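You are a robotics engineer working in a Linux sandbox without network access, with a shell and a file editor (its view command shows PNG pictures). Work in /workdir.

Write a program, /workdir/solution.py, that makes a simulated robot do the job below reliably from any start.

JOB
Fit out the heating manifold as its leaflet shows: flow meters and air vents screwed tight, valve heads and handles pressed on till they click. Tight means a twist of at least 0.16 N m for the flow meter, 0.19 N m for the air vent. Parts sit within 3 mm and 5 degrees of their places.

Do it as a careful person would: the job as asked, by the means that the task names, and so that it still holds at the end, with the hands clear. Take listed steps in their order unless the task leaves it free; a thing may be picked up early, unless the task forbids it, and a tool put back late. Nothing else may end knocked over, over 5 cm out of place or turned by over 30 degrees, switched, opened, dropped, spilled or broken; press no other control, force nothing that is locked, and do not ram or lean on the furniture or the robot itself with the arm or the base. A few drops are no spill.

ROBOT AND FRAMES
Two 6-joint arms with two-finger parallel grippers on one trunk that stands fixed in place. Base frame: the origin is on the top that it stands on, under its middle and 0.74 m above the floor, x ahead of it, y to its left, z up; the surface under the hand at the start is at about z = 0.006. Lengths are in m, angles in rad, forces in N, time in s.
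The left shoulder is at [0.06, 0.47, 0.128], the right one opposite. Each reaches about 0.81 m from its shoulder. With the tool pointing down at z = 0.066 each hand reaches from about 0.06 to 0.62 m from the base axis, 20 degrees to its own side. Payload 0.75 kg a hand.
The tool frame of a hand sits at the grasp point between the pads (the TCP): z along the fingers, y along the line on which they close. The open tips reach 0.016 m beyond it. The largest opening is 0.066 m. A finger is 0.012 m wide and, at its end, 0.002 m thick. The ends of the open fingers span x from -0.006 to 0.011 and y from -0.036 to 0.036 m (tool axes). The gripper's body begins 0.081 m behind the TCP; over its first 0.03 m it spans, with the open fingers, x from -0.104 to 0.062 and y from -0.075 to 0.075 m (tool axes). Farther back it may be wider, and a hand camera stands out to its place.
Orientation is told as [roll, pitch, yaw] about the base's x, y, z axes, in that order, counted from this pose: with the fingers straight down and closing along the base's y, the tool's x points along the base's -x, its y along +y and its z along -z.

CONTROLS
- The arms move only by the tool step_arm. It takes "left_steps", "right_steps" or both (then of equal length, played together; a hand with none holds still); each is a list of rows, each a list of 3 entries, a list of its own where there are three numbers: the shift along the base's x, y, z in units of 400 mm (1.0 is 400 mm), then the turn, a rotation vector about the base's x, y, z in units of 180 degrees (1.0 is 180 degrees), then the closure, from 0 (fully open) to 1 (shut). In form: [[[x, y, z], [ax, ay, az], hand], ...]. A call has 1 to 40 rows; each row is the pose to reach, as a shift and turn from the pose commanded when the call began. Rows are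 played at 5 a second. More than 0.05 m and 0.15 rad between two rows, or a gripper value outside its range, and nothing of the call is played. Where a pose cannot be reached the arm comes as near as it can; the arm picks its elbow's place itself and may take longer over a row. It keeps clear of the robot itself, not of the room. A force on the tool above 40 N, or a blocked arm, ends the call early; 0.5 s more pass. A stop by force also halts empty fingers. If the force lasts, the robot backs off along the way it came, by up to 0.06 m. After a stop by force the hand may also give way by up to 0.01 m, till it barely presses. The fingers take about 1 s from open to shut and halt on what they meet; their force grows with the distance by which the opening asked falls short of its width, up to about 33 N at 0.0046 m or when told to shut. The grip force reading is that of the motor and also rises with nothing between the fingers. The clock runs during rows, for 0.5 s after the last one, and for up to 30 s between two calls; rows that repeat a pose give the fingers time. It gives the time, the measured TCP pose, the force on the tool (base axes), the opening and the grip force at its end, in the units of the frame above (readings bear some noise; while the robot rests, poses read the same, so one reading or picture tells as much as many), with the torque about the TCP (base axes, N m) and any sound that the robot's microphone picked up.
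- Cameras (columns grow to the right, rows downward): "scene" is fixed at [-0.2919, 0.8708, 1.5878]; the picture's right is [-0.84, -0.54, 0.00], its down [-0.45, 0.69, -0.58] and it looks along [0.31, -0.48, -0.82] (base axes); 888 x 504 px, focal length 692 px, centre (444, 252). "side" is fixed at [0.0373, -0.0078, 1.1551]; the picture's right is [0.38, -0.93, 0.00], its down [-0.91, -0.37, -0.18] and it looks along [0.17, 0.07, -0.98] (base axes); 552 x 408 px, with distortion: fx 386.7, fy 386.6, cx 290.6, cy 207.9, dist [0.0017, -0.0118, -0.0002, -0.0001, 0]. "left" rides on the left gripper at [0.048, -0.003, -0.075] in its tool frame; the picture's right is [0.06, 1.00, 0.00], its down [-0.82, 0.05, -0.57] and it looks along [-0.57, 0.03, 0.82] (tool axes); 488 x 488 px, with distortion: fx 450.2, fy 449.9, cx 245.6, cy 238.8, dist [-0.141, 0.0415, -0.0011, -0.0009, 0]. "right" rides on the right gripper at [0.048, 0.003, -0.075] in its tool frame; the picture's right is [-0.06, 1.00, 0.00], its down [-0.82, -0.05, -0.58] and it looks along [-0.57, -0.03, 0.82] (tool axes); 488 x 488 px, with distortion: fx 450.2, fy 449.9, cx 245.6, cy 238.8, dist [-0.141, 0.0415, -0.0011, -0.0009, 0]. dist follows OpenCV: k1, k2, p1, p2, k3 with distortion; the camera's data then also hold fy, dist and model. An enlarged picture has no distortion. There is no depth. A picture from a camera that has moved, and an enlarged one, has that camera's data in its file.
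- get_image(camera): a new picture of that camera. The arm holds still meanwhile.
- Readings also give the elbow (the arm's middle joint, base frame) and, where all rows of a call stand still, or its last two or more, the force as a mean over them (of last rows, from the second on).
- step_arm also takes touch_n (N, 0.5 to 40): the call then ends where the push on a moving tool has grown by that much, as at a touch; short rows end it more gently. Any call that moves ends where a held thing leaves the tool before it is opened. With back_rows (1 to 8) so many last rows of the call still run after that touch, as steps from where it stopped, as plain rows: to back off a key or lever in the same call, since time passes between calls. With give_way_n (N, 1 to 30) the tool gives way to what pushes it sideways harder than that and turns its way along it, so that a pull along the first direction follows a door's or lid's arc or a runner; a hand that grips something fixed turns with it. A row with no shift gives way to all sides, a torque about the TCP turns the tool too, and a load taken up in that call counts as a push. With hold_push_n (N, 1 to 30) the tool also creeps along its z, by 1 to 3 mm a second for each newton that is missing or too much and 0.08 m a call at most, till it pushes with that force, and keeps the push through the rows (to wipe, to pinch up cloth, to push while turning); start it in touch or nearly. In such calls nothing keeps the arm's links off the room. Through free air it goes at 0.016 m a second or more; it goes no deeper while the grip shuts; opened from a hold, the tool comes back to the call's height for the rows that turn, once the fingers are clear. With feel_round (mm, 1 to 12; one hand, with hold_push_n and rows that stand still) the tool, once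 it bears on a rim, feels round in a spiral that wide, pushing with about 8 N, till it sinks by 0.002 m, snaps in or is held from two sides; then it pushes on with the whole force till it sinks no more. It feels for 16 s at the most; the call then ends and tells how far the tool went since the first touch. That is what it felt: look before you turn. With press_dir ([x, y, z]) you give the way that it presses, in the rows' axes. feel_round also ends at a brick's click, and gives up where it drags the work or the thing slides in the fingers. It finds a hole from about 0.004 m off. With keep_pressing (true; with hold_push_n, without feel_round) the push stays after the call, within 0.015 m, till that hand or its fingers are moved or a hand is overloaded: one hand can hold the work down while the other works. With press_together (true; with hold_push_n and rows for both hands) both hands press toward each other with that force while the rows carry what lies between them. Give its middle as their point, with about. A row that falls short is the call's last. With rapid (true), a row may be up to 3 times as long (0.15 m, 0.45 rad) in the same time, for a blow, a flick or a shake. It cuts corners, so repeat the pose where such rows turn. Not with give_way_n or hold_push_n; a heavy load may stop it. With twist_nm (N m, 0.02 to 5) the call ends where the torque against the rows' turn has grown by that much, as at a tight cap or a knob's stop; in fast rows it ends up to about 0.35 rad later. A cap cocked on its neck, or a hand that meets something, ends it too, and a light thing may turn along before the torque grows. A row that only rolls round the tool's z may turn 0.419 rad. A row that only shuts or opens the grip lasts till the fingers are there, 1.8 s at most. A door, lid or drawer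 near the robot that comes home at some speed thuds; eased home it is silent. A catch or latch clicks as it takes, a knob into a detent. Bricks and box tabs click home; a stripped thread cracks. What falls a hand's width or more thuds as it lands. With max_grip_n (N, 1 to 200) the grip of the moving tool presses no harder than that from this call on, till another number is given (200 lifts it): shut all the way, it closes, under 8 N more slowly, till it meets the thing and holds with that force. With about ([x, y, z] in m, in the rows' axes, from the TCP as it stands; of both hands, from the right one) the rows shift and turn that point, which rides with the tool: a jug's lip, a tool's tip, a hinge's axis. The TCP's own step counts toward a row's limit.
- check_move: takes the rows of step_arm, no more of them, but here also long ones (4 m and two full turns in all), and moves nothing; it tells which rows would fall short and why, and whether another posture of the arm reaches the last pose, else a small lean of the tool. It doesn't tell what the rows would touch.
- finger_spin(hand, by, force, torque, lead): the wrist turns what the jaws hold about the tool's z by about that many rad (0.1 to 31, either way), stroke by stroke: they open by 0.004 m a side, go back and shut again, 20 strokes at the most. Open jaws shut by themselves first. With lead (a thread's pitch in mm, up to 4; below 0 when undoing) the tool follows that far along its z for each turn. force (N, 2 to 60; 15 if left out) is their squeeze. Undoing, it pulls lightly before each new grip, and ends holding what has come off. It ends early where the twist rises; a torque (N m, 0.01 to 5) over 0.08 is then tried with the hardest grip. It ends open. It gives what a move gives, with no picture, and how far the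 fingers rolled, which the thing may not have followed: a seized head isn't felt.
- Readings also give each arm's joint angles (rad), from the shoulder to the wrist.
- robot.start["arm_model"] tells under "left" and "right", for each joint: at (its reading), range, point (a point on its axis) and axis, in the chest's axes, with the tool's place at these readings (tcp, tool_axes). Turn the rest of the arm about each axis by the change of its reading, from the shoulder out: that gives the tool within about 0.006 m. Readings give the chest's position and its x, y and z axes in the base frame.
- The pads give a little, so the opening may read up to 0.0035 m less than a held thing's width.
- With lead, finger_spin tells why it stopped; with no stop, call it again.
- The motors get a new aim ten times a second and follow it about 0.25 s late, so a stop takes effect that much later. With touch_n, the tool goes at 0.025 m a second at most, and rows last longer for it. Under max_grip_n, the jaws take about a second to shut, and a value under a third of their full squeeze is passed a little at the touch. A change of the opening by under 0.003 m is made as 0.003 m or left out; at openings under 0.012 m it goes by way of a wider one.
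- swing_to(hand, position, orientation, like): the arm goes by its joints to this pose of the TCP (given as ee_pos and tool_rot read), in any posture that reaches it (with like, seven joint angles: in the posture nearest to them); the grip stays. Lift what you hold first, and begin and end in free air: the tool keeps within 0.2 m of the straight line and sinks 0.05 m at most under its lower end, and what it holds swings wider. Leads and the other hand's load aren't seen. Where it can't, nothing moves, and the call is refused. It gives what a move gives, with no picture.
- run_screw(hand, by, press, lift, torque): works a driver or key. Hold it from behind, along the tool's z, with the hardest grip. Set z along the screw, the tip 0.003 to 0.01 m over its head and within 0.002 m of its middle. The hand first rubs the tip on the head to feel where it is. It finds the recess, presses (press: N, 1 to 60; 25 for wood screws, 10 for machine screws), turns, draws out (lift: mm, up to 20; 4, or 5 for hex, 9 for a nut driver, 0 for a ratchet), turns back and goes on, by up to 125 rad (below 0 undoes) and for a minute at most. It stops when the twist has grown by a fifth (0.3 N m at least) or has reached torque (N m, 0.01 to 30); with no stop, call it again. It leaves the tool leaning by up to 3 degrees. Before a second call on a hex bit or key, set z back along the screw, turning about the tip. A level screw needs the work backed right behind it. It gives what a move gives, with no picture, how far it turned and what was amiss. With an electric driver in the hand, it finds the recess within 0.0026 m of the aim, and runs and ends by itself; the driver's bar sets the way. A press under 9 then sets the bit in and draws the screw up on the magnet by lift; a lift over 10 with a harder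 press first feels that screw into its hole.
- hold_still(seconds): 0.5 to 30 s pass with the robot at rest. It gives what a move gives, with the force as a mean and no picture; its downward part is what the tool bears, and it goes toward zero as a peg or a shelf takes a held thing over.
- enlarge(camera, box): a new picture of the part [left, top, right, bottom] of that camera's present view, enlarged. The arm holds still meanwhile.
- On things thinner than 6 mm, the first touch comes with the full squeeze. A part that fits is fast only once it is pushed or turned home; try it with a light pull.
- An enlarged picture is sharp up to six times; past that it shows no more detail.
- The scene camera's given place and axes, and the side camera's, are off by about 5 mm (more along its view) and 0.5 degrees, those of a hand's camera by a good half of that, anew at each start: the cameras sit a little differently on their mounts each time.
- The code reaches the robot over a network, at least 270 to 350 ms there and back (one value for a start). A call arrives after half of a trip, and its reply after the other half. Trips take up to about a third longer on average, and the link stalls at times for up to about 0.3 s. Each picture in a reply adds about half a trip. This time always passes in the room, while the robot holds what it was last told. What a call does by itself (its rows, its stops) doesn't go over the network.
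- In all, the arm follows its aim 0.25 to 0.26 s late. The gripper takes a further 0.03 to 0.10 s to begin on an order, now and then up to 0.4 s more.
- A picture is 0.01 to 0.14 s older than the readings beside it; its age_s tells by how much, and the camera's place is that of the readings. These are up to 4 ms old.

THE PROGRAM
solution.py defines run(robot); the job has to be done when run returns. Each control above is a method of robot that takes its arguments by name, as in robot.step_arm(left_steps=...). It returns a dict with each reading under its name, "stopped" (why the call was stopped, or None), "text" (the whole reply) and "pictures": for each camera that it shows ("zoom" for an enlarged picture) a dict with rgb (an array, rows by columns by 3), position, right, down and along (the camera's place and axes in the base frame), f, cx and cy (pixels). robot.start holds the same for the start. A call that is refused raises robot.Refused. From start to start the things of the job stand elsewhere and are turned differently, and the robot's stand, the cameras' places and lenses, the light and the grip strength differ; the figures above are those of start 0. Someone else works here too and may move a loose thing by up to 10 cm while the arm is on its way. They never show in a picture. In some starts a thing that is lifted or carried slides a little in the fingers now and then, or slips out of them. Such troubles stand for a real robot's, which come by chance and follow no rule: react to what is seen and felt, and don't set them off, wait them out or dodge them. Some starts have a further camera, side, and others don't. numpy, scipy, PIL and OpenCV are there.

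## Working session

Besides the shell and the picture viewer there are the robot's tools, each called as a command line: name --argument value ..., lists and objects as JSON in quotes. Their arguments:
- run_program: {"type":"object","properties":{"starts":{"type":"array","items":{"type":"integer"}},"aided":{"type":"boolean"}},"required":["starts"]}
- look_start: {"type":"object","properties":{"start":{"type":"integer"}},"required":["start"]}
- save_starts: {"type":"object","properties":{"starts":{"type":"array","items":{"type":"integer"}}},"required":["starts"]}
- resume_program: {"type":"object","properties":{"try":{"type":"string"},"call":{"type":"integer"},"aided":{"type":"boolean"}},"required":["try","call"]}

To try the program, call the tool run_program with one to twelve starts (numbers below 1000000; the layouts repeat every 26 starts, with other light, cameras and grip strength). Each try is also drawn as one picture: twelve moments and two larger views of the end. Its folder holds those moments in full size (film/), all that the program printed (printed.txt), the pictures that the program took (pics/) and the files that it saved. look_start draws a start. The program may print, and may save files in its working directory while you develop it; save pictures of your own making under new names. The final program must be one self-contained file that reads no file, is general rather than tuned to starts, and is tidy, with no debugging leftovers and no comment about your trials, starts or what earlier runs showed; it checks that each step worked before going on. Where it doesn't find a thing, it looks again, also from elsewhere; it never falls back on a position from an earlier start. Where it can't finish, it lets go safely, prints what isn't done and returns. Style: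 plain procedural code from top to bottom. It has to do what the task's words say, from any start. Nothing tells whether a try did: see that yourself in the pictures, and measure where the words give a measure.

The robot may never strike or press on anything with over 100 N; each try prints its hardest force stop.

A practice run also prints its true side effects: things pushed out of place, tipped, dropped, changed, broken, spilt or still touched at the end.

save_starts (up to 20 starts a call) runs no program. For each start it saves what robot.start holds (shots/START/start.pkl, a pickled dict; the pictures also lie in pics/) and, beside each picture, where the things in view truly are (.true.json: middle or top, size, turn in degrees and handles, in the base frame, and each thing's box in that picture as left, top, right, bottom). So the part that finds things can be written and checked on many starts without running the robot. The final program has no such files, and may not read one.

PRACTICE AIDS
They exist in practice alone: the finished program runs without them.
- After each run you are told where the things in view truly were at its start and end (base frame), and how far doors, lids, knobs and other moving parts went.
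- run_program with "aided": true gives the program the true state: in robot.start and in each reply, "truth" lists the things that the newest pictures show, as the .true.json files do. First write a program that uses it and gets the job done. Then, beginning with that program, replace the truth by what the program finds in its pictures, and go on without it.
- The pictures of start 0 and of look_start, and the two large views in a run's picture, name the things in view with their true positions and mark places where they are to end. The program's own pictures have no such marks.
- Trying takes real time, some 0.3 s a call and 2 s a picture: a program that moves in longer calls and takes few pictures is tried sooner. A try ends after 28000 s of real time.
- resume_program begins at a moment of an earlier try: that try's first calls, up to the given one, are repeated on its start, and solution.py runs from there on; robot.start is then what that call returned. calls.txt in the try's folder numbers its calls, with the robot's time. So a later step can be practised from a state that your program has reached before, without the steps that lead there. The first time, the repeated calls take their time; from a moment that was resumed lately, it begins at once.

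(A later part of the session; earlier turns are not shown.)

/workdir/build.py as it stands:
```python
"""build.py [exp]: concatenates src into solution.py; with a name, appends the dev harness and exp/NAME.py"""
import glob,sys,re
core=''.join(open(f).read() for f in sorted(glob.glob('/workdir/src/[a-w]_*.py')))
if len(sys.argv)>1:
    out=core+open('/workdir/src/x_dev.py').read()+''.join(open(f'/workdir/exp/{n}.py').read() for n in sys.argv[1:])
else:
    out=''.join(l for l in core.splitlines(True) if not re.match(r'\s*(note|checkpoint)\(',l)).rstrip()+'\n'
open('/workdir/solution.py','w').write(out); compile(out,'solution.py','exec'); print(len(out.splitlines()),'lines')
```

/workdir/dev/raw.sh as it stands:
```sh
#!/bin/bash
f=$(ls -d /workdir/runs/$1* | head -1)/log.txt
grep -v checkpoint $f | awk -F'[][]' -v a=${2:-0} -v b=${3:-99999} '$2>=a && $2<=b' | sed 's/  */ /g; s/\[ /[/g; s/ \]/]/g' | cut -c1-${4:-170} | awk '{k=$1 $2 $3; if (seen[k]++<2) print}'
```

```bash
cd /workdir && dev/raw.sh 067 254 292 190; echo; dev/raw.sh 068 254 266 190
```

```text
[254] > swing_to {'hand': 'left'} p=[-42.7 550.7 356.3] F=[0.1, 0.5, -2.6] T=[0.03, -0.07, 0.02] w=0.0366 ff=0.1 
[255] > swing_to {'hand': 'right'} p=[45. -50.9 181.5] F=[-5.7, -6.5, -5.3] T=[-0.02, -0.04, -0.01] w=0.0339 ff=0.0 
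[255] [('flow meter', 'fast', array([0.045, -0.075])), ('flow meter', 'loose', array([0.045, -0.025])), ('flow meter', 'empty', array([0.045, 0.025])), ('flow meter', 'empty', array([0.045, 
[256] > step_arm {'right_steps': 15} p=[23.7 -33.2 182.6] F=[3.8, 5.2, 7.9] T=[-0.14, 0.02, -0.04] w=0.0319 ff=0.0 STOPPED stopped in row 15 (right hand): the force on the tool passed its li
[257] > swing_to {'hand': 'right'} p=[25.2 -31.9 182.1] F=[7.0, 10.0, 6.0] T=[-0.05, -0.03, 0.01] w=0.0274 ff=0.6 
[257] lift after a stop
[258] > step_arm {'right_steps': 1} p=[23.3 -33.7 182.7] F=[-7.9, -11.1, -13.8] T=[0.04, 0.06, 0.04] w=0.0325 ff=0.1 
[259] > step_arm {'right_steps': 11, 'touch_n': 22} p=[22.5 -32.3 183.] F=[7.8, 10.2, 6.0] T=[0.02, 0.05, 0.04] w=0.0327 ff=0.4 STOPPED stopped in row 4 (right hand): the force on the tool c
[260] > swing_to {'hand': 'right'} p=[22.4 -32.5 182.9] F=[-3.9, -6.5, -4.9] T=[-0.01, 0.03, 0.02] w=0.0329 ff=0.9 
[260] early touch 58.4
[261] > step_arm {'right_steps': 1} p=[22.4 -32.4 183.1] F=[-0.1, 0.6, -5.9] T=[-0.03, 0.17, 0.07] w=0.0329 ff=0.8 
[262] > step_arm {'right_steps': 10, 'touch_n': 22} p=[22.7 -32. 183.1] F=[7.6, 10.0, 6.4] T=[0.01, 0.04, 0.03] w=0.0327 ff=0.6 STOPPED stopped in row 4 (right hand): the force on the tool c
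[263] > swing_to {'hand': 'right'} p=[22.8 -31.9 183.] F=[5.0, 7.9, 7.0] T=[-0.02, 0.05, -0.03] w=0.0323 ff=0.1 
[263] jammed
[264] > step_arm {'right_steps': 2} p=[22.8 -32. 182.7] F=[3.4, 5.9, 6.1] T=[-0.08, 0.24, -0.05] w=0.0315 ff=0.1 
[265] > step_arm {'right_steps': 1} p=[22.8 -32. 182.7] F=[3.3, 6.5, 5.3] T=[-0.09, 0.23, -0.01] w=0.0316 ff=0.0 
[265] after a try loose 6, the hardest at 59 N
[265] opening first 0.0316 0.0416 0.009 0.014
[265] lift before narrowing
[266] > step_arm {'right_steps': 1} p=[22.2 -32.5 182.8] F=[0.6, 1.9, -4.6] T=[0.06, 0.0, 0.06] w=0.0325 ff=0.2 
[267] > step_arm {'right_steps': 10, 'touch_n': 22} p=[22.3 -32.1 182.8] F=[6.2, 9.6, 6.3] T=[0.09, 0.13, 0.09] w=0.0325 ff=0.1 STOPPED stopped in row 5 (right hand): the force on the tool c
[268] > swing_to {'hand': 'right'} p=[22. -32.4 182.9] F=[-5.1, -7.0, -6.0] T=[0.04, 0.04, 0.01] w=0.033 ff=1.0 
[268] early touch 59.5
[269] > step_arm {'right_steps': 1} p=[22.1 -32.3 183.1] F=[-1.1, -1.1, -6.6] T=[-0.02, 0.17, 0.04] w=0.033 ff=0.3 
[270] > step_arm {'right_steps': 11, 'touch_n': 22} p=[22.2 -32. 183.] F=[7.3, 9.9, 5.9] T=[0.03, 0.01, 0.07] w=0.033 ff=0.3 STOPPED stopped in row 5 (right hand): the force on the tool chan
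[271] > swing_to {'hand': 'right'} p=[21.8 -32.4 182.8] F=[-5.4, -8.9, -6.5] T=[0.12, -0.02, 0.05] w=0.0333 ff=1.6 
[271] jammed
[272] > step_arm {'right_steps': 2} p=[22.2 -32. 182.7] F=[5.2, 9.1, 6.2] T=[-0.02, 0.13, -0.07] w=0.0325 ff=0.1 
[273] > step_arm {'right_steps': 3} p=[21.9 -32.3 182.6] F=[-0.5, 0.1, 0.5] T=[-0.04, 0.03, -0.03] w=0.0329 ff=0.0 
[274] > step_arm {'right_steps': 1} p=[19.1 -34.1 183.2] F=[-6.8, -8.6, -0.2] T=[0.0, 0.03, -0.14] w=0.0405 ff=0.1 
[275] > step_arm {'right_steps': 7} p=[18. -36.3 183.] F=[-2.9, -5.4, -7.3] T=[0.25, 0.05, 0.09] w=0.0428 ff=3.5 STOPPED stopped in row 3 (right hand): the force on the tool passed its limit
[276] > swing_to {'hand': 'right'} p=[17.6 -36.6 183.2] F=[4.1, 6.4, 7.2] T=[-0.13, 0.03, -0.04] w=0.0451 ff=0.1 
[276] lift after a stop
[277] > step_arm {'right_steps': 1} p=[18.3 -36.5 183.] F=[-4.5, -5.6, -12.9] T=[0.14, 0.06, 0.08] w=0.0423 ff=3.9 
[278] > step_arm {'right_steps': 11, 'touch_n': 22} p=[18.5 -36.1 182.9] F=[-2.3, -3.5, -5.9] T=[0.01, 0.15, 0.08] w=0.0418 ff=2.3 STOPPED stopped in row 4 (right hand): the force on the too
[279] > swing_to {'hand': 'right'} p=[18.7 -35.5 183.1] F=[6.4, 8.7, 5.8] T=[-0.03, 0.02, 0.02] w=0.0409 ff=0.1 
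[279] early touch 60.7
[280] > step_arm {'right_steps': 1} p=[18.7 -36. 183.] F=[-0.7, -0.6, -8.2] T=[-0.06, 0.16, 0.09] w=0.0418 ff=1.6 
[281] > step_arm {'right_steps': 11, 'touch_n': 22} p=[18.6 -36. 182.9] F=[1.1, -0.8, -3.5] T=[0.0, 0.13, 0.09] w=0.0421 ff=2.5 STOPPED stopped in row 5 (right hand): the force on the tool c
[282] > swing_to {'hand': 'right'} p=[18.5 -35.3 182.7] F=[-2.1, -2.5, -5.6] T=[0.06, 0.06, 0.0] w=0.0418 ff=1.3 
[282] jammed
[283] > step_arm {'right_steps': 2} p=[17.5 -35.5 183.6] F=[2.3, 3.6, 5.0] T=[0.1, -0.02, 0.06] w=0.0411 ff=0.0 
[284] > step_arm {'right_steps': 1} p=[17.4 -35.6 183.7] F=[1.6, 3.7, 3.7] T=[0.08, -0.04, 0.05] w=0.0411 ff=0.0 
[284] after a try loose 7, the hardest at 59 N
[285] > step_arm {'right_steps': 7} p=[43.6 -24.7 178.9] F=[-2.6, -3.3, 0.0] T=[-0.03, 0.04, 0.04] w=0.0414 ff=0.1 
[286] > hold_still {'seconds': 0.5} p=[43.9 -24.5 178.8] F=[-2.1, 0.0, 0.7] T=[-0.07, 0.03, 0.04] w=0.0414 ff=0.0 
[287] > get_image {'camera': 'right'} {'taken': ''} pic 1
[287] on seat 0.68 316 [0.5 0.3 4.8] [0.1 0.2 0.]
[287] screw right 1.8 [0.95 0.73 0.75 -0.01 1.6 -1.39]
[288] > step_arm {'right_steps': 1} p=[44.7 -23.7 176.4] F=[5.3, 6.6, 2.8] T=[-0.06, 0.02, 0.09] w=0.0334 ff=0.1 
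[289] > step_arm {'right_steps': 1} p=[44.7 -23.8 176.2] F=[5.0, 6.5, 2.7] T=[-0.05, 0.06, 0.06] w=0.0334 ff=0.0 
[290] > step_arm {'right_steps': 4} p=[44.2 -24.6 175.7] F=[1.5, 0.7, 0.3] T=[-0.05, 0.01, -0.08] w=0.0334 ff=0.1 
[291] > step_arm {'right_steps': 5} p=[45.1 -23.9 151.6] F=[6.6, 9.1, 1.7] T=[-0.04, 0.02, 0.08] w=0.0334 ff=0.0 
[292] > step_arm {'right_steps': 8} p=[44.7 -24.2 133.] F=[8.3, 10.4, 2.5] T=[-0.05, 0.02, 0.07] w=0.0334 ff=0.0 

[254] > swing_to {'hand': 'left'} p=[-42.4 551.1 356.3] F=[0.3, -0.1, -1.5] T=[0.02, -0.05, 0.04] w=0.0366 ff=0.0 
[255] > swing_to {'hand': 'right'} p=[24.8 -35. 186.4] F=[-6.6, -8.0, -4.0] T=[0.03, -0.03, 0.0] w=0.0298 ff=0.1 
[255] [('flow meter', 'fast', array([0.045, -0.075])), ('flow meter', 'loose', array([0.045, -0.025])), ('flow meter', 'empty', array([0.045, 0.025])), ('flow meter', 'empty', array([0.045, 
[255] opening first 0.0298 0.0416 0.0082 0.014
[255] lift before narrowing
[256] > step_arm {'right_steps': 2} p=[23.7 -36.5 191.2] F=[-3.8, -5.5, -3.7] T=[0.06, -0.05, 0.06] w=0.0298 ff=0.0 
[257] > step_arm {'right_steps': 10, 'touch_n': 22} p=[16. -47. 240.7] F=[-2.3, -2.4, -4.1] T=[1.36, -0.87, 0.09] w=0.0298 ff=0.0 
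[258] > step_arm {'right_steps': 1} p=[16. -46.9 240.8] F=[-0.8, -1.9, -4.5] T=[1.34, -0.93, 0.08] w=0.0418 ff=0.0 
[259] > step_arm {'right_steps': 13} p=[45. -25.6 177.8] F=[-6.9, -8.7, -3.2] T=[0.0, 0.02, 0.0] w=0.0418 ff=0.0 
[260] > hold_still {'seconds': 0.5} p=[45.2 -25.5 177.8] F=[-6.8, -7.8, -4.2] T=[0.0, 0.01, -0.04] w=0.0418 ff=0.1 
[261] > get_image {'camera': 'right'} {'taken': ''} pic 1
[261] on seat 0.75 316 [0.7 0.4 5.5] [0.2 0.3 0.]
[261] screw right 1.8 [0.95 0.73 0.75 -0.01 1.6 -1.39]
[262] > step_arm {'right_steps': 1} p=[45.5 -25.2 178.2] F=[-6.4, -9.5, -4.1] T=[0.03, -0.04, -0.01] w=0.0339 ff=0.0 
[263] > step_arm {'right_steps': 2} p=[46.3 -24.4 173.6] F=[6.8, 9.9, 3.3] T=[-0.01, 0.03, 0.03] w=0.0339 ff=0.0 
[264] > step_arm {'right_steps': 4} p=[45.9 -25.7 173.3] F=[0.5, -0.2, -2.0] T=[0.0, -0.09, -0.05] w=0.0339 ff=0.0 
[265] > step_arm {'right_steps': 6} p=[46.2 -24.6 150.1] F=[5.4, 7.8, 2.1] T=[-0.07, 0.03, 0.05] w=0.0339 ff=0.1 
[266] > step_arm {'right_steps': 1} p=[45.8 -25.7 151.] F=[7.8, 10.4, 3.6] T=[-0.12, -0.03, 0.03] w=0.0339 ff=0.1 
```

```bash
cd /workdir && python3 build.py && cp solution.py tmp/final_c.py && md5sum solution.py && diff tmp/final_b.py solution.py; python3 -m pyflakes solution.py 2>&1 | head; awk 'length>120' solution.py | wc -l; grep -n "open(\|pickle\|note(\|truth\|imwrite" solution.py
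```

```text
2091 lines
29639858067686aa1e50b55e686078f0  solution.py
838a839,840
>             if not S.arms[hand].held:
>                 lift_out(hand)
850c852,855
<     """Park the other arm, go there and have the empty fingers at this opening; gives whether that worked."""
---
>     """Park the other arm, go there and have the empty fingers at this opening; gives whether that worked.
> 
>     They travel at the narrower opening, unless they need the wider one to pass round a part there.
>     """
853c858,859
<     if opening < grip_width(hand) - 0.002:
---
>     room_as_now, room = (clearance(hand, joints[None], width, obstacles())[0] for width in (grip_width(hand), opening))
>     if opening < grip_width(hand) - 0.002 or room_as_now < min(room - 0.003, 0.01):
1895,1896c1901,1903
<         glide(hand, goal, 0.004)
<         settle(hand, goal, 0.0012, 4)
---
>         if length((tool_now(hand) - goal)[:3, 3]) < 0.028:
>             glide(hand, goal, 0.004)
>             settle(hand, goal, 0.0012, 4)
python3.13: No module named pyflakes
0
```

run_program --starts '[6012,6013,6014,6015,6016,6017,6018,6019,6020,6021,6022,6023]'

```text
start 6012: the program ran to its end; ended at 2773 s after 1407 calls; force stops 0; side effects: none; picture: runs/069_start6012/film.png
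truly, at the start (base frame, m): flow meter middle [0.149, -0.072, 0.013], turned -104.0 degrees; flow meter middle [0.39, -0.258, 0.013], turned -39.0 degrees; flow meter middle [0.168, -0.184, 0.013], turned 7.0 degrees; flow meter middle [0.486, -0.194, 0.013], turned 91.0 degrees; air vent middle [0.483, -0.014, 0.016], turned -130.0 degrees; air vent middle [0.437, 0.012, 0.016], turned -9.0 degrees; valve head middle [0.236, 0.168, 0.02], turned 135.0 degrees; valve head middle [0.337, 0.522, 0.02], turned -97.0 degrees; valve head middle [0.142, 0.143, 0.02], turned 146.0 degrees; valve head middle [0.104, 0.288, 0.02], turned 2.0 degrees; valve handle middle [0.474, 0.164, 0.008], turned 16.0 degrees; valve handle middle [0.118, 0.027, 0.008], turned 112.0 degrees; manifold leaflet middle [0.614, 0.105, 0.133], turned -90.0 degrees; cover screw middle [0.215, -0.355, 0.016], turned -90.0 degrees; cover screw middle [0.215, -0.395, 0.016], turned -90.0 degrees
truly, at the end (base frame, m): flow meter middle [0.39, 0.12, 0.123], turned -84.0 degrees; flow meter middle [0.39, 0.17, 0.123], turned 128.0 degrees; flow meter middle [0.39, 0.07, 0.123], turned -87.0 degrees; flow meter middle [0.39, 0.02, 0.123], turned -60.0 degrees; air vent middle [0.39, -0.04, 0.132], turned -70.0 degrees; air vent middle [0.3, -0.04, 0.098], turned 131.0 degrees; valve head middle [0.3, 0.02, 0.107], turned -100.0 degrees; valve head middle [0.3, 0.12, 0.107], turned 79.0 degrees; valve head middle [0.3, 0.07, 0.107], turned -91.0 degrees; valve head middle [0.299, 0.17, 0.107], turned 63.0 degrees; valve handle middle [0.39, 0.23, 0.126], turned -90.0 degrees; valve handle middle [0.3, 0.23, 0.092], turned -90.0 degrees; cable grommet middle [0.21, -0.54, 0.023], turned -90.0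 degrees; cable grommet middle [0.21, -0.6, 0.023], turned -90.0 degrees; consumer unit cover middle [0.355, -0.43, 0.013], turned -90.0 degrees; cover screw middle [0.215, -0.395, 0.016], turned -90.0 degrees
The air vent slipped out of the fingers; looking for it.
One flow meter is tight at 0.27 N m.
One flow meter is tight at 0.26 N m.
One flow meter is tight at 0.29 N m.
The flow meter slipped out of the fingers; looking for it.
One flow meter is tight at 0.26 N m.
One air vent is tight at 0.34 N m.
One air vent is tight at 0.37 N m.
One valve head clicked home.
One valve head clicked home.
One valve head clicked home.
One valve head clicked home.
One red handle clicked home.
One blue handle clicked home.

start 6013: the program ran to its end; ended at 2625 s after 1368 calls; force stops 0; side effects: none; picture: runs/069_start6013/film.png
truly, at the start (base frame, m): flow meter middle [0.482, -0.279, 0.013], turned -100.0 degrees; flow meter middle [0.172, -0.257, 0.013], turned -3.0 degrees; flow meter middle [0.181, -0.161, 0.013], turned -171.0 degrees; flow meter middle [0.271, -0.344, 0.013], turned -177.0 degrees; air vent middle [0.448, -0.355, 0.017], turned 84.0 degrees; air vent middle [0.352, -0.062, 0.029], turned -3.0 degrees; valve head middle [0.243, 0.241, 0.02], turned -42.0 degrees; valve head middle [0.136, 0.33, 0.02], turned 20.0 degrees; valve head middle [0.491, 0.274, 0.02], turned 127.0 degrees; valve head middle [0.185, 0.124, 0.02], turned 99.0 degrees; valve handle middle [0.289, 0.376, 0.008], turned 17.0 degrees; valve handle middle [0.358, 0.231, 0.008], turned -98.0 degrees; manifold leaflet middle [0.616, 0.014, 0.133], turned -89.0 degrees; consumer unit cover middle [0.355, -0.53, 0.013], turned -90.0 degrees
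truly, at the end (base frame, m): flow meter middle [0.39, 0.07, 0.123], turned -50.0 degrees; flow meter middle [0.39, 0.02, 0.123], turned -168.0 degrees; flow meter middle [0.39, -0.03, 0.123], turned -49.0 degrees; flow meter middle [0.39, -0.08, 0.123], turned -87.0 degrees; air vent middle [0.39, -0.14, 0.132], turned 4.0 degrees; air vent middle [0.3, -0.14, 0.098], turned 3.0 degrees; valve head middle [0.3, 0.02, 0.107], turned 99.0 degrees; valve head middle [0.3, -0.029, 0.107], turned 103.0 degrees; valve head middle [0.3, -0.08, 0.107], turned 168.0 degrees; valve head middle [0.3, 0.071, 0.107], turned 57.0 degrees; valve handle middle [0.39, 0.13, 0.126], turned 90.0 degrees; valve handle middle [0.3, 0.13, 0.092], turned 90.0 degrees; consumer unit cover middle [0.355, -0.53, 0.013], turned -90.0 degrees; cable grommet middle [0.21, -0.58, 0.023], turned -90.0 degrees; cable grommet middle [0.21, -0.64, 0.023], turned -90.0 degrees; cable grommet middle [0.21, -0.7, 0.023], turned -90.0 degrees
One flow meter is tight at 0.28 N m.
One flow meter is tight at 0.31 N m.
One flow meter is tight at 0.27 N m.
One flow meter is tight at 0.31 N m.
One air vent is tight at 0.33 N m.
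One air vent is tight at 0.33 N m.
One valve head clicked home.
One valve head clicked home.
One valve head clicked home.
One valve head clicked home.
One red handle clicked home.
One blue handle clicked home.

start 6014: the program ran to its end; ended at 2591 s after 1332 calls; force stops 1, the hardest at 40 N; side effects: none; picture: runs/069_start6014/film.png
truly, at the start (base frame, m): flow meter middle [0.143, -0.004, 0.013], turned 133.0 degrees; flow meter middle [0.182, -0.135, 0.013], turned 127.0 degrees; flow meter middle [0.461, -0.022, 0.013], turned 29.0 degrees; flow meter middle [0.568, -0.262, 0.013], turned -177.0 degrees; air vent middle [0.238, -0.019, 0.016], turned 160.0 degrees; air vent middle [0.209, -0.197, 0.024], turned 179.0 degrees; valve head middle [0.473, 0.265, 0.02], turned 27.0 degrees; valve head middle [0.219, 0.1, 0.02], turned -8.0 degrees; valve head middle [0.036, 0.316, 0.02], turned 158.0 degrees; valve head middle [0.113, 0.153, 0.02], turned -180.0 degrees; valve handle middle [0.161, 0.249, 0.008], turned 12.0 degrees; valve handle middle [0.34, 0.466, 0.008], turned -126.0 degrees; manifold leaflet middle [0.614, 0.105, 0.133], turned -90.0 degrees
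truly, at the end (base frame, m): flow meter middle [0.39, 0.12, 0.123], turned -42.0 degrees; flow meter middle [0.39, 0.07, 0.123], turned -87.0 degrees; flow meter middle [0.39, 0.17, 0.123], turned 83.0 degrees; flow meter middle [0.39, 0.02, 0.123], turned -56.0 degrees; air vent middle [0.3, -0.04, 0.098], turned -64.0 degrees; air vent middle [0.39, -0.04, 0.132], turned -116.0 degrees; valve head middle [0.3, 0.071, 0.107], turned 80.0 degrees; valve head middle [0.3, 0.12, 0.107], turned -121.0 degrees; valve head middle [0.088, 0.311, 0.028], turned 151.0 degrees; valve head middle [0.3, 0.17, 0.107], turned -106.0 degrees; valve handle middle [0.161, 0.249, 0.008], turned 12.0 degrees; valve handle middle [0.34, 0.466, 0.008], turned -126.0 degrees; cable grommet middle [0.21, -0.54, 0.023], turned -90.0 degrees; cable grommet middle [0.21, -0.6, 0.023], turned -90.0 degrees; cable grommet middle [0.21, -0.48, 0.023], turned -90.0 degrees; consumer unit cover middle [0.355, -0.43, 0.013], turned -90.0 degrees
The air vent slipped out of the fingers; looking for it.
One flow meter is tight at 0.27 N m.
One flow meter is tight at 0.27 N m.
One flow meter is tight at 0.31 N m.
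One flow meter is tight at 0.27 N m.
One air vent is tight at 0.34 N m.
One air vent is tight at 0.37 N m.
One valve head clicked home.
The valve head slipped out of the fingers; looking for it.
One valve head clicked home.
One valve head clicked home.
Not done: one valve head is not fitted.
Not done: one red handle is not fitted.
Not done: one blue handle is not fitted.

start 6015: the program ran to its end; ended at 2442 s after 1233 calls; force stops 0; side effects: none; picture: runs/069_start6015/film.png
truly, at the start (base frame, m): flow meter middle [0.14, -0.157, 0.013], turned -72.0 degrees; flow meter middle [0.128, -0.01, 0.013], turned 121.0 degrees; flow meter middle [0.218, -0.079, 0.013], turned 94.0 degrees; flow meter middle [0.351, -0.355, 0.013], turned -117.0 degrees; air vent middle [0.249, -0.37, 0.016], turned -87.0 degrees; air vent middle [0.184, -0.244, 0.017], turned 62.0 degrees; valve head middle [0.471, 0.093, 0.02], turned -144.0 degrees; valve head middle [0.236, 0.089, 0.02], turned 94.0 degrees; valve head middle [0.044, 0.232, 0.02], turned 48.0 degrees; valve head middle [0.447, 0.227, 0.02], turned 79.0 degrees; valve handle middle [0.372, 0.407, 0.008], turned 44.0 degrees; valve handle middle [0.247, 0.008, 0.008], turned -98.0 degrees; manifold leaflet middle [0.618, 0.026, 0.133], turned -91.0 degrees
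truly, at the end (base frame, m): flow meter middle [0.39, -0.08, 0.123], turned -141.0 degrees; flow meter middle [0.39, 0.02, 0.123], turned -92.0 degrees; flow meter middle [0.39, -0.03, 0.123], turned 55.0 degrees; flow meter middle [0.39, 0.07, 0.123], turned 112.0 degrees; air vent middle [0.3, -0.14, 0.098], turned -64.0 degrees; air vent middle [0.39, -0.14, 0.132], turned -66.0 degrees; valve head middle [0.3, 0.02, 0.107], turned 141.0 degrees; valve head middle [0.3, -0.08, 0.107], turned 78.0 degrees; valve head middle [0.3, 0.071, 0.107], turned 111.0 degrees; valve head middle [0.3, -0.03, 0.107], turned 143.0 degrees; valve handle middle [0.39, 0.13, 0.126], turned 91.0 degrees; valve handle middle [0.3, 0.13, 0.092], turned 90.0 degrees; cable grommet middle [0.21, -0.58, 0.023], turned -90.0 degrees; consumer unit cover middle [0.355, -0.53, 0.013], turned -90.0 degrees; cable grommet middle [0.21, -0.64, 0.023], turned -90.0 degrees; cable grommet middle [0.21, -0.7, 0.023], turned -90.0 degrees
One flow meter is tight at 0.27 N m.
One flow meter is tight at 0.28 N m.
One flow meter is tight at 0.28 N m.
One flow meter is tight at 0.31 N m.
One air vent is tight at 0.35 N m.
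One air vent is tight at 0.31 N m.
One valve head clicked home.
One valve head clicked home.
One valve head clicked home.
One valve head clicked home.
One red handle clicked home.
One blue handle clicked home.

start 6016: the program ran to its end; ended at 2522 s after 1315 calls; force stops 0; side effects: none; picture: runs/069_start6016/film.png
truly, at the start (base frame, m): flow meter middle [0.134, -0.083, 0.013], turned -102.0 degrees; flow meter middle [0.256, 0.079, 0.016], turned -148.0 degrees; flow meter middle [0.513, -0.174, 0.013], turned 171.0 degrees; flow meter middle [0.216, -0.073, 0.013], turned 68.0 degrees; air vent middle [0.47, 0.115, 0.016], turned 18.0 degrees; air vent middle [0.338, 0.078, 0.028], turned 165.0 degrees; valve head middle [0.255, 0.411, 0.02], turned 42.0 degrees; valve head middle [0.181, 0.212, 0.02], turned -7.0 degrees; valve head middle [0.155, 0.332, 0.02], turned -62.0 degrees; valve head middle [0.454, 0.248, 0.02], turned 136.0 degrees; valve handle middle [0.531, 0.608, 0.008], turned 64.0 degrees; valve handle middle [0.395, 0.433, 0.008], turned -79.0 degrees; cable grommet middle [0.21, -0.44, 0.023], turned -90.0 degrees; cable grommet middle [0.21, -0.5, 0.023], turned -90.0 degrees; cable grommet middle [0.21, -0.38, 0.023], turned -90.0 degrees; consumer unit cover middle [0.355, -0.33, 0.013], turned -90.0 degrees
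truly, at the end (base frame, m): flow meter middle [0.39, 0.17, 0.123], turned -75.0 degrees; flow meter middle [0.39, 0.22, 0.123], turned 49.0 degrees; flow meter middle [0.39, 0.12, 0.123], turned -74.0 degrees; flow meter middle [0.39, 0.27, 0.123], turned 163.0 degrees; air vent middle [0.3, 0.06, 0.098], turned -79.0 degrees; air vent middle [0.39, 0.06, 0.132], turned 12.0 degrees; valve head middle [0.3, 0.12, 0.107], turned -92.0 degrees; valve head middle [0.3, 0.17, 0.107], turned -115.0 degrees; valve head middle [0.3, 0.27, 0.107], turned 80.0 degrees; valve head middle [0.299, 0.221, 0.107], turned -120.0 degrees; valve handle middle [0.39, 0.33, 0.126], turned 90.0 degrees; valve handle middle [0.3, 0.33, 0.092], turned 90.0 degrees; cable grommet middle [0.21, -0.5, 0.023], turned -90.0 degrees; comb busbar middle [0.21, -0.621, 0.021], turned -90.0 degrees; cable grommet middle [0.21, -0.44, 0.023], turned -90.0 degrees; cable grommet middle [0.21, -0.38, 0.023], turned -90.0 degrees
One flow meter is tight at 0.28 N m.
One flow meter is tight at 0.28 N m.
One flow meter is tight at 0.27 N m.
One flow meter is tight at 0.27 N m.
One air vent is tight at 0.30 N m.
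One air vent is tight at 0.71 N m.
One valve head clicked home.
One valve head clicked home.
One valve head clicked home.
One valve head clicked home.
One red handle clicked home.
One blue handle clicked home.

start 6017: the program ran to its end; ended at 2519 s after 1299 calls; force stops 0; side effects: none; picture: runs/069_start6017/film.png
truly, at the start (base frame, m): flow meter middle [0.237, -0.032, 0.013], turned 164.0 degrees; flow meter middle [0.433, -0.17, 0.015], turned -6.0 degrees; flow meter middle [0.477, -0.085, 0.013], turned -56.0 degrees; flow meter middle [0.335, -0.369, 0.013], turned -168.0 degrees; air vent middle [0.338, -0.024, 0.029], turned -105.0 degrees; air vent middle [0.452, -0.304, 0.017], turned 127.0 degrees; valve head middle [0.333, 0.289, 0.02], turned -62.0 degrees; valve head middle [0.442, 0.077, 0.02], turned 85.0 degrees; valve head middle [0.392, 0.401, 0.02], turned 159.0 degrees; valve head middle [0.43, 0.212, 0.02], turned -27.0 degrees; valve handle middle [0.137, 0.252, 0.008], turned 36.0 degrees; valve handle middle [0.204, 0.123, 0.008], turned 141.0 degrees; manifold leaflet middle [0.621, 0.019, 0.133], turned -90.0 degrees
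truly, at the end (base frame, m): flow meter middle [0.39, -0.03, 0.123], turned 47.0 degrees; flow meter middle [0.39, 0.07, 0.123], turned 88.0 degrees; flow meter middle [0.39, -0.08, 0.123], turned -43.0 degrees; flow meter middle [0.39, 0.02, 0.123], turned 52.0 degrees; air vent middle [0.39, -0.14, 0.132], turned -28.0 degrees; air vent middle [0.3, -0.14, 0.098], turned -2.0 degrees; valve head middle [0.3, -0.031, 0.107], turned 79.0 degrees; valve head middle [0.3, 0.02, 0.107], turned 97.0 degrees; valve head middle [0.3, 0.07, 0.107], turned 67.0 degrees; valve head middle [0.3, -0.081, 0.107], turned 73.0 degrees; valve handle middle [0.39, 0.13, 0.126], turned 91.0 degrees; valve handle middle [0.3, 0.13, 0.092], turned 90.0 degrees; consumer unit cover middle [0.355, -0.53, 0.013], turned -90.0 degrees; cable grommet middle [0.21, -0.58, 0.023], turned -90.0 degrees; cable grommet middle [0.21, -0.64, 0.023], turned -90.0 degrees; cable grommet middle [0.21, -0.7, 0.023], turned -90.0 degrees
One flow meter is tight at 0.28 N m.
One flow meter is tight at 0.30 N m.
One flow meter is tight at 0.29 N m.
One flow meter is tight at 0.30 N m.
One air vent is tight at 0.32 N m.
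One air vent is tight at 0.33 N m.
One valve head clicked home.
One valve head clicked home.
One valve head clicked home.
One valve head clicked home.
One red handle clicked home.
One blue handle clicked home.

start 6018: the program ran to its end; ended at 2446 s after 1238 calls; force stops 0; side effects: none; picture: runs/069_start6018/film.png
truly, at the start (base frame, m): flow meter middle [0.477, -0.058, 0.013], turned -75.0 degrees; flow meter middle [0.123, -0.104, 0.013], turned -129.0 degrees; flow meter middle [0.525, -0.322, 0.013], turned -110.0 degrees; flow meter middle [0.27, -0.367, 0.013], turned -44.0 degrees; air vent middle [0.138, -0.164, 0.016], turned 171.0 degrees; air vent middle [0.347, -0.073, 0.028], turned -143.0 degrees; valve head middle [0.12, 0.209, 0.02], turned 109.0 degrees; valve head middle [0.229, 0.141, 0.02], turned 143.0 degrees; valve head middle [0.221, 0.328, 0.02], turned 84.0 degrees; valve head middle [0.418, 0.251, 0.02], turned -158.0 degrees; valve handle middle [0.539, 0.31, 0.008], turned -119.0 degrees; valve handle middle [0.259, 0.22, 0.008], turned -155.0 degrees; manifold leaflet middle [0.621, 0.027, 0.133], turned -91.0 degrees
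truly, at the end (base frame, m): flow meter middle [0.39, 0.02, 0.123], turned -171.0 degrees; flow meter middle [0.39, 0.07, 0.123], turned 84.0 degrees; flow meter middle [0.39, -0.08, 0.123], turned -38.0 degrees; flow meter middle [0.39, -0.03, 0.123], turned -63.0 degrees; air vent middle [0.3, -0.14, 0.098], turned 89.0 degrees; air vent middle [0.39, -0.14, 0.132], turned -21.0 degrees; valve head middle [0.3, -0.08, 0.107], turned -74.0 degrees; valve head middle [0.3, -0.029, 0.107], turned -164.0 degrees; valve head middle [0.3, 0.02, 0.107], turned 88.0 degrees; valve head middle [0.3, 0.07, 0.107], turned 87.0 degrees; valve handle middle [0.39, 0.13, 0.126], turned 90.0 degrees; valve handle middle [0.3, 0.13, 0.092], turned 89.0 degrees; cable grommet middle [0.21, -0.58, 0.023], turned -90.0 degrees; consumer unit cover middle [0.355, -0.53, 0.013], turned -90.0 degrees; cable grommet middle [0.21, -0.64, 0.023], turned -90.0 degrees; cable grommet middle [0.21, -0.7, 0.023], turned -90.0 degrees
One flow meter is tight at 0.28 N m.
One flow meter is tight at 0.26 N m.
One flow meter is tight at 0.32 N m.
One flow meter is tight at 0.29 N m.
One air vent is tight at 0.32 N m.
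One air vent is tight at 0.33 N m.
One valve head clicked home.
One valve head clicked home.
The valve head slipped out of the fingers; looking for it.
One valve head clicked home.
One valve head clicked home.
One red handle clicked home.
One blue handle clicked home.

start 6019: the program ran to its end; ended at 2745 s after 1364 calls; force stops 0; side effects: none; picture: runs/069_start6019/film.png
truly, at the start (base frame, m): flow meter middle [0.245, -0.049, 0.015], turned -172.0 degrees; flow meter middle [0.171, -0.202, 0.013], turned 35.0 degrees; flow meter middle [0.195, 0.097, 0.013], turned -70.0 degrees; flow meter middle [0.191, -0.323, 0.013], turned 39.0 degrees; air vent middle [0.474, -0.173, 0.017], turned 177.0 degrees; air vent middle [0.229, -0.155, 0.017], turned 135.0 degrees; valve head middle [0.218, 0.36, 0.02], turned 1.0 degrees; valve head middle [0.151, 0.288, 0.02], turned -67.0 degrees; valve head middle [0.467, 0.072, 0.02], turned -68.0 degrees; valve head middle [0.374, 0.366, 0.02], turned -52.0 degrees; valve handle middle [0.232, 0.205, 0.008], turned -1.0 degrees; valve handle middle [0.443, 0.241, 0.008], turned -112.0 degrees; manifold leaflet middle [0.614, 0.005, 0.133], turned -90.0 degrees
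truly, at the end (base frame, m): flow meter middle [0.39, 0.07, 0.123], turned 128.0 degrees; flow meter middle [0.39, -0.08, 0.123], turned -43.0 degrees; flow meter middle [0.39, -0.03, 0.123], turned 62.0 degrees; flow meter middle [0.39, 0.02, 0.123], turned -159.0 degrees; air vent middle [0.39, -0.14, 0.132], turned -30.0 degrees; air vent middle [0.3, -0.14, 0.098], turned -65.0 degrees; valve head middle [0.3, -0.08, 0.107], turned 104.0 degrees; valve head middle [0.3, -0.03, 0.107], turned 101.0 degrees; valve head middle [0.3, 0.07, 0.107], turned 49.0 degrees; valve head middle [0.3, 0.02, 0.107], turned 91.0 degrees; valve handle middle [0.39, 0.13, 0.126], turned 90.0 degrees; valve handle middle [0.3, 0.13, 0.092], turned 90.0 degrees; consumer unit cover middle [0.355, -0.53, 0.013], turned -90.0 degrees; cable grommet middle [0.21, -0.58, 0.023], turned -90.0 degrees; cover screw middle [0.215, -0.495, 0.016], turned -90.0 degrees; cable grommet middle [0.21, -0.64, 0.023], turned -90.0 degrees
One flow meter is tight at 0.30 N m.
One flow meter is tight at 0.27 N m.
One flow meter is tight at 0.30 N m.
One flow meter is tight at 0.31 N m.
One air vent is tight at 0.33 N m.
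The air vent slipped out of the fingers; looking for it.
One air vent is tight at 0.32 N m.
One valve head clicked home.
One valve head clicked home.
One valve head clicked home.
One valve head clicked home.
The red handle slipped out of the fingers; looking for it.
One red handle clicked home.
One blue handle clicked home.

start 6020: the program ran to its end; ended at 3141 s after 1517 calls; force stops 0; side effects: none; picture: runs/069_start6020/film.png
truly, at the start (base frame, m): flow meter middle [0.218, -0.233, 0.013], turned 68.0 degrees; flow meter middle [0.246, -0.129, 0.013], turned -117.0 degrees; flow meter middle [0.462, -0.144, 0.013], turned -166.0 degrees; flow meter middle [0.088, -0.211, 0.013], turned -123.0 degrees; air vent middle [0.343, -0.188, 0.016], turned -83.0 degrees; air vent middle [0.434, -0.219, 0.017], turned 92.0 degrees; valve head middle [0.235, 0.158, 0.02], turned 171.0 degrees; valve head middle [0.161, 0.294, 0.02], turned -39.0 degrees; valve head middle [0.233, 0.415, 0.02], turned 9.0 degrees; valve head middle [0.247, 0.043, 0.02], turned 98.0 degrees; valve handle middle [0.159, 0.15, 0.008], turned 127.0 degrees; valve handle middle [0.332, 0.366, 0.008], turned 71.0 degrees; manifold leaflet middle [0.621, -0.008, 0.133], turned -90.0 degrees; consumer unit cover middle [0.355, -0.53, 0.013], turned -90.0 degrees
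truly, at the end (base frame, m): flow meter middle [0.39, 0.07, 0.123], turned 156.0 degrees; flow meter middle [0.39, -0.08, 0.123], turned -43.0 degrees; flow meter middle [0.39, -0.03, 0.123], turned 30.0 degrees; flow meter middle [0.39, 0.02, 0.123], turned -89.0 degrees; air vent middle [0.39, -0.14, 0.132], turned -71.0 degrees; air vent middle [0.3, -0.14, 0.098], turned -53.0 degrees; valve head middle [0.3, -0.03, 0.107], turned 123.0 degrees; valve head middle [0.3, 0.02, 0.107], turned 78.0 degrees; valve head middle [0.3, -0.08, 0.107], turned -80.0 degrees; valve head middle [0.3, 0.07, 0.107], turned 10.0 degrees; valve handle middle [0.39, 0.13, 0.126], turned -90.0 degrees; valve handle middle [0.3, 0.13, 0.092], turned -90.0 degrees; cable grommet middle [0.21, -0.58, 0.023], turned -90.0 degrees; consumer unit cover middle [0.355, -0.53, 0.013], turned -90.0 degrees; cable grommet middle [0.21, -0.64, 0.023], turned -90.0 degrees; cable grommet middle [0.21, -0.7, 0.023], turned -90.0 degrees
One flow meter is tight at 0.26 N m.
One flow meter is tight at 0.29 N m.
One flow meter is tight at 0.27 N m.
One flow meter is tight at 0.28 N m.
One air vent is tight at 0.36 N m.
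One air vent is tight at 0.47 N m.
One valve head clicked home.
One valve head clicked home.
One valve head clicked home.
One valve head clicked home.
One red handle clicked home.
One blue handle clicked home.

start 6021: the program ran to its end; ended at 2544 s after 1291 calls; force stops 0; side effects: none; picture: runs/069_start6021/film.png
truly, at the start (base frame, m): flow meter middle [0.437, -0.112, 0.013], turned 112.0 degrees; flow meter middle [0.337, -0.26, 0.013], turned -28.0 degrees; flow meter middle [0.169, -0.288, 0.013], turned -179.0 degrees; flow meter middle [0.16, -0.109, 0.013], turned -172.0 degrees; air vent middle [0.219, 0.1, 0.017], turned -107.0 degrees; air vent middle [0.497, -0.163, 0.017], turned -87.0 degrees; valve head middle [0.275, 0.344, 0.02], turned 103.0 degrees; valve head middle [0.157, 0.331, 0.02], turned -138.0 degrees; valve head middle [0.576, 0.435, 0.02], turned 47.0 degrees; valve head middle [0.094, 0.157, 0.02], turned -76.0 degrees; valve handle middle [0.399, 0.334, 0.008], turned 135.0 degrees; valve handle middle [0.161, 0.21, 0.008], turned 94.0 degrees; cable grommet middle [0.21, -0.48, 0.023], turned -90.0 degrees; consumer unit cover middle [0.355, -0.43, 0.013], turned -90.0 degrees; cable grommet middle [0.21, -0.54, 0.023], turned -90.0 degrees; cover screw middle [0.215, -0.355, 0.016], turned -90.0 degrees
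truly, at the end (base frame, m): flow meter middle [0.39, 0.02, 0.123], turned -126.0 degrees; flow meter middle [0.39, 0.07, 0.123], turned -97.0 degrees; flow meter middle [0.39, 0.17, 0.123], turned 113.0 degrees; flow meter middle [0.39, 0.12, 0.123], turned 82.0 degrees; air vent middle [0.3, -0.04, 0.098], turned -103.0 degrees; air vent middle [0.39, -0.04, 0.132], turned 160.0 degrees; valve head middle [0.301, 0.119, 0.107], turned -101.0 degrees; valve head middle [0.3, 0.02, 0.107], turned -111.0 degrees; valve head middle [0.3, 0.17, 0.107], turned -129.0 degrees; valve head middle [0.3, 0.07, 0.107], turned 78.0 degrees; valve handle middle [0.39, 0.23, 0.126], turned 92.0 degrees; valve handle middle [0.3, 0.23, 0.092], turned 90.0 degrees; cable grommet middle [0.21, -0.54, 0.023], turned -90.0 degrees; cable grommet middle [0.21, -0.6, 0.023], turned -90.0 degrees; cable grommet middle [0.21, -0.48, 0.023], turned -90.0 degrees; consumer unit cover middle [0.355, -0.43, 0.013], turned -90.0 degrees
One flow meter is tight at 0.29 N m.
One flow meter is tight at 0.27 N m.
One flow meter is tight at 0.30 N m.
One flow meter is tight at 0.31 N m.
One air vent is tight at 0.33 N m.
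One air vent is tight at 0.33 N m.
One valve head clicked home.
One valve head clicked home.
One valve head clicked home.
One valve head clicked home.
One red handle clicked home.
One blue handle clicked home.

start 6022: the program ran to its end; ended at 2713 s after 1376 calls; force stops 0; side effects: none; picture: runs/069_start6022/film.png
truly, at the start (base frame, m): flow meter middle [0.193, -0.136, 0.013], turned 168.0 degrees; flow meter middle [0.435, -0.043, 0.016], turned 31.0 degrees; flow meter middle [0.476, 0.03, 0.013], turned 25.0 degrees; flow meter middle [0.31, -0.36, 0.013], turned 141.0 degrees; air vent middle [0.352, 0.027, 0.029], turned -42.0 degrees; air vent middle [0.346, -0.129, 0.029], turned 59.0 degrees; valve head middle [0.393, 0.243, 0.02], turned -42.0 degrees; valve head middle [0.25, 0.402, 0.02], turned -157.0 degrees; valve head middle [0.086, 0.206, 0.02], turned 20.0 degrees; valve head middle [0.539, 0.294, 0.02], turned 169.0 degrees; valve handle middle [0.164, 0.05, 0.008], turned -65.0 degrees; valve handle middle [0.192, 0.173, 0.008], turned -121.0 degrees; manifold leaflet middle [0.614, 0.005, 0.133], turned -90.0 degrees; cover screw middle [0.215, -0.455, 0.016], turned -90.0 degrees
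truly, at the end (base frame, m): flow meter middle [0.39, 0.02, 0.123], turned 78.0 degrees; flow meter middle [0.39, -0.03, 0.123], turned -58.0 degrees; flow meter middle [0.39, -0.08, 0.123], turned 60.0 degrees; flow meter middle [0.39, 0.07, 0.123], turned -140.0 degrees; air vent middle [0.39, -0.14, 0.132], turned -18.0 degrees; air vent middle [0.3, -0.14, 0.098], turned -72.0 degrees; valve head middle [0.3, -0.03, 0.107], turned 107.0 degrees; valve head middle [0.3, -0.08, 0.107], turned 90.0 degrees; valve head middle [0.3, 0.07, 0.107], turned 90.0 degrees; valve head middle [0.3, 0.02, 0.107], turned 104.0 degrees; valve handle middle [0.39, 0.13, 0.126], turned 90.0 degrees; valve handle middle [0.3, 0.13, 0.092], turned -90.0 degrees; consumer unit cover middle [0.355, -0.53, 0.013], turned -90.0 degrees; cable grommet middle [0.21, -0.58, 0.023], turned -90.0 degrees; cover screw middle [0.215, -0.495, 0.016], turned -90.0 degrees; cable grommet middle [0.21, -0.64, 0.023], turned -90.0 degrees
One flow meter is tight at 0.29 N m.
One flow meter is tight at 0.29 N m.
One flow meter is tight at 0.29 N m.
One flow meter is tight at 0.27 N m.
One air vent is tight at 0.49 N m.
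One air vent is tight at 0.32 N m.
One valve head clicked home.
One valve head clicked home.
One valve head clicked home.
One valve head clicked home.
One red handle clicked home.
One blue handle clicked home.

start 6023: the program ran to its end; ended at 2621 s after 1337 calls; force stops 0; side effects: none; picture: runs/069_start6023/film.png
truly, at the start (base frame, m): flow meter middle [0.251, -0.068, 0.013], turned -72.0 degrees; flow meter middle [0.378, -0.354, 0.013], turned -10.0 degrees; flow meter middle [0.557, -0.26, 0.013], turned -77.0 degrees; flow meter middle [0.206, 0.05, 0.013], turned -63.0 degrees; air vent middle [0.284, -0.367, 0.017], turned -150.0 degrees; air vent middle [0.202, -0.214, 0.017], turned 140.0 degrees; valve head middle [0.129, 0.059, 0.02], turned -55.0 degrees; valve head middle [0.462, -0.003, 0.02], turned -152.0 degrees; valve head middle [0.378, 0.223, 0.02], turned 144.0 degrees; valve head middle [0.386, 0.314, 0.02], turned 165.0 degrees; valve handle middle [0.458, 0.14, 0.008], turned 130.0 degrees; valve handle middle [0.308, 0.301, 0.008], turned 50.0 degrees; manifold leaflet middle [0.617, 0.039, 0.133], turned -89.0 degrees
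truly, at the end (base frame, m): flow meter middle [0.39, 0.02, 0.123], turned 127.0 degrees; flow meter middle [0.39, 0.07, 0.123], turned 165.0 degrees; flow meter middle [0.39, -0.08, 0.123], turned -34.0 degrees; flow meter middle [0.39, -0.03, 0.123], turned 60.0 degrees; air vent middle [0.39, -0.14, 0.132], turned -111.0 degrees; air vent middle [0.3, -0.14, 0.098], turned -88.0 degrees; valve head middle [0.3, 0.02, 0.107], turned 101.0 degrees; valve head middle [0.3, -0.08, 0.107], turned 101.0 degrees; valve head middle [0.3, 0.07, 0.107], turned 102.0 degrees; valve head middle [0.3, -0.03, 0.107], turned 78.0 degrees; valve handle middle [0.39, 0.13, 0.126], turned 91.0 degrees; valve handle middle [0.3, 0.13, 0.092], turned -90.0 degrees; consumer unit cover middle [0.355, -0.53, 0.013], turned -90.0 degrees; cover screw middle [0.215, -0.495, 0.016], turned -90.0 degrees; cover screw middle [0.215, -0.455, 0.016], turned -90.0 degrees
One flow meter is tight at 0.26 N m.
One flow meter is tight at 0.26 N m.
One flow meter is tight at 0.28 N m.
One flow meter is tight at 0.29 N m.
One air vent is tight at 0.48 N m.
One air vent is tight at 0.31 N m.
One valve head clicked home.
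One valve head clicked home.
One valve head clicked home.
One valve head clicked home.
One red handle clicked home.
The blue handle slipped out of the fingers; looking for it.
One blue handle clicked home.
```

```bash
cd /workdir && python3 - <<'E'
rows=[l.split() for l in open('runs/069_start6014/calls.txt')]
ab={'step_arm':'s','hold_still':'h','get_image':'i','swing_to':'W','enlarge':'e','check_move':'c','finger_spin':'F'}
line='';t0=0;n0=1
for r in rows:
    n=int(r[0]);t=float(r[1]);k=ab.get(r[3],r[3])
    line+=k
    if n%70==0:
        print(f'{n0:5d} {t0:7.1f}s {line}');line='';t0=t;n0=n+1
print(f'{n0:5d} {t0:7.1f}s {line}')
E
ls runs/069_start6014/pics | grep png | sort -n | tail -75 | tr '\n' ' '
```

```text
    1     0.0s WWishishishishishishishishishishisshishishishishishishishishishishisss
   71   185.7s hisssssssssshisWsshissshissssssssshisshisshisssssssssssWhisWhissssshis
  141   323.1s sssssssssssssssssssssssssssssssssssssssssssssssssssssssssssssssssshiss
  211   445.7s ssssssshisshisssssWsssshisssssssssshisshisshisssssssssssshisWhissssssh
  281   592.9s isssssssssssssssssssssssssssssssssssssssssssssssssssssssssssshisssssss
  351   719.7s shishisssssWssssshisssssssssshisshisshisssssssssssshisWhissssshissssss
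  421   864.2s ssssssssssssssssssssssssssssssssssssssssssssssssssssssssshisssssssssss
  491   992.8s hisshisssssWssssshissssssssssshisshisshissssssssssssssWhisssshisssssss
  561  1126.0s sssssssssssssssssssssssssssssssssssssssssssssshishisshisssssssssssshis
  631  1261.0s shisshisssssWhissssshissssssssssssssssssssssssssssssssssssssssssssssss
  701  1389.1s sssssssshisssssssshishisshisssssssshisWhisssshisssssssssssssssssssssss
  771  1520.1s sssssssssssssssssssssssssssssssssssssssssshissshisshisssssssshishisshi
  841  1648.7s sssssWhisWhisssssshisssssssWssssssssssshisssssssshisWsshisshisssssssss
  911  1786.4s sshishisssssWsssshissssssssshisshisshissssssWhisWhisssssshissssssssWss
  981  1924.7s ssssssssssssshisssssssssshisshisssssWsssshisssssssssshisshisshisssssWh
 1051  2061.7s isWhissssssssshissssssssWsssssssssssssshisshisshisshisshisshisshisshis
 1121  2190.6s shisshisshisshisshisshisshisshisshisshisshisshisshisshisshisshisshissh
 1191  2320.7s isshisshisshisshisshisshisshisshisshisshisshisshisshisshisshisshisshis
 1261  2452.9s shisshisshisshisshisshisshisshisshisshisshisshisshisshisshisshisshissh
 1331  2584.6s is
1011_left.png 1020_left.png 1024_left.png 1032_left.png 1059_left.png 1071_left.png 1075_left.png 1087_left.png 1100_left.png 1104_left.png 1108_left.png 1116_left.png 1120_left.png 1131_left.png 1157_left.png 1161_left.png 1165_left.png 1169_left.png 1173_left.png 1177_left.png 1181_left.png 1185_left.png 1189_left.png 1193_left.png 1197_left.png 1201_left.png 1205_left.png 1209_left.png 1213_left.png 1218_left.png 1222_left.png 1226_left.png 1230_left.png 1234_left.png 1238_left.png 1242_left.png 1246_left.png 1250_left.png 1254_left.png 1258_left.png 1262_left.png 1266_left.png 1270_left.png 1274_left.png 1278_left.png 1283_left.png 1287_left.png 1291_left.png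 1295_left.png 1299_left.png 1303_left.png 1307_left.png 1311_left.png 1315_left.png 1319_left.png 1323_left.png 1327_left.png 1331_left.png 1335_left.png 1339_left.png 1343_left.png 1347_left.png 1352_left.png 1356_left.png 1360_left.png 1364_left.png 1368_left.png 1372_left.png 1376_left.png 1380_left.png 1384_left.png 1388_left.png 1392_left.png 1396_left.png 1400_left.png 
```

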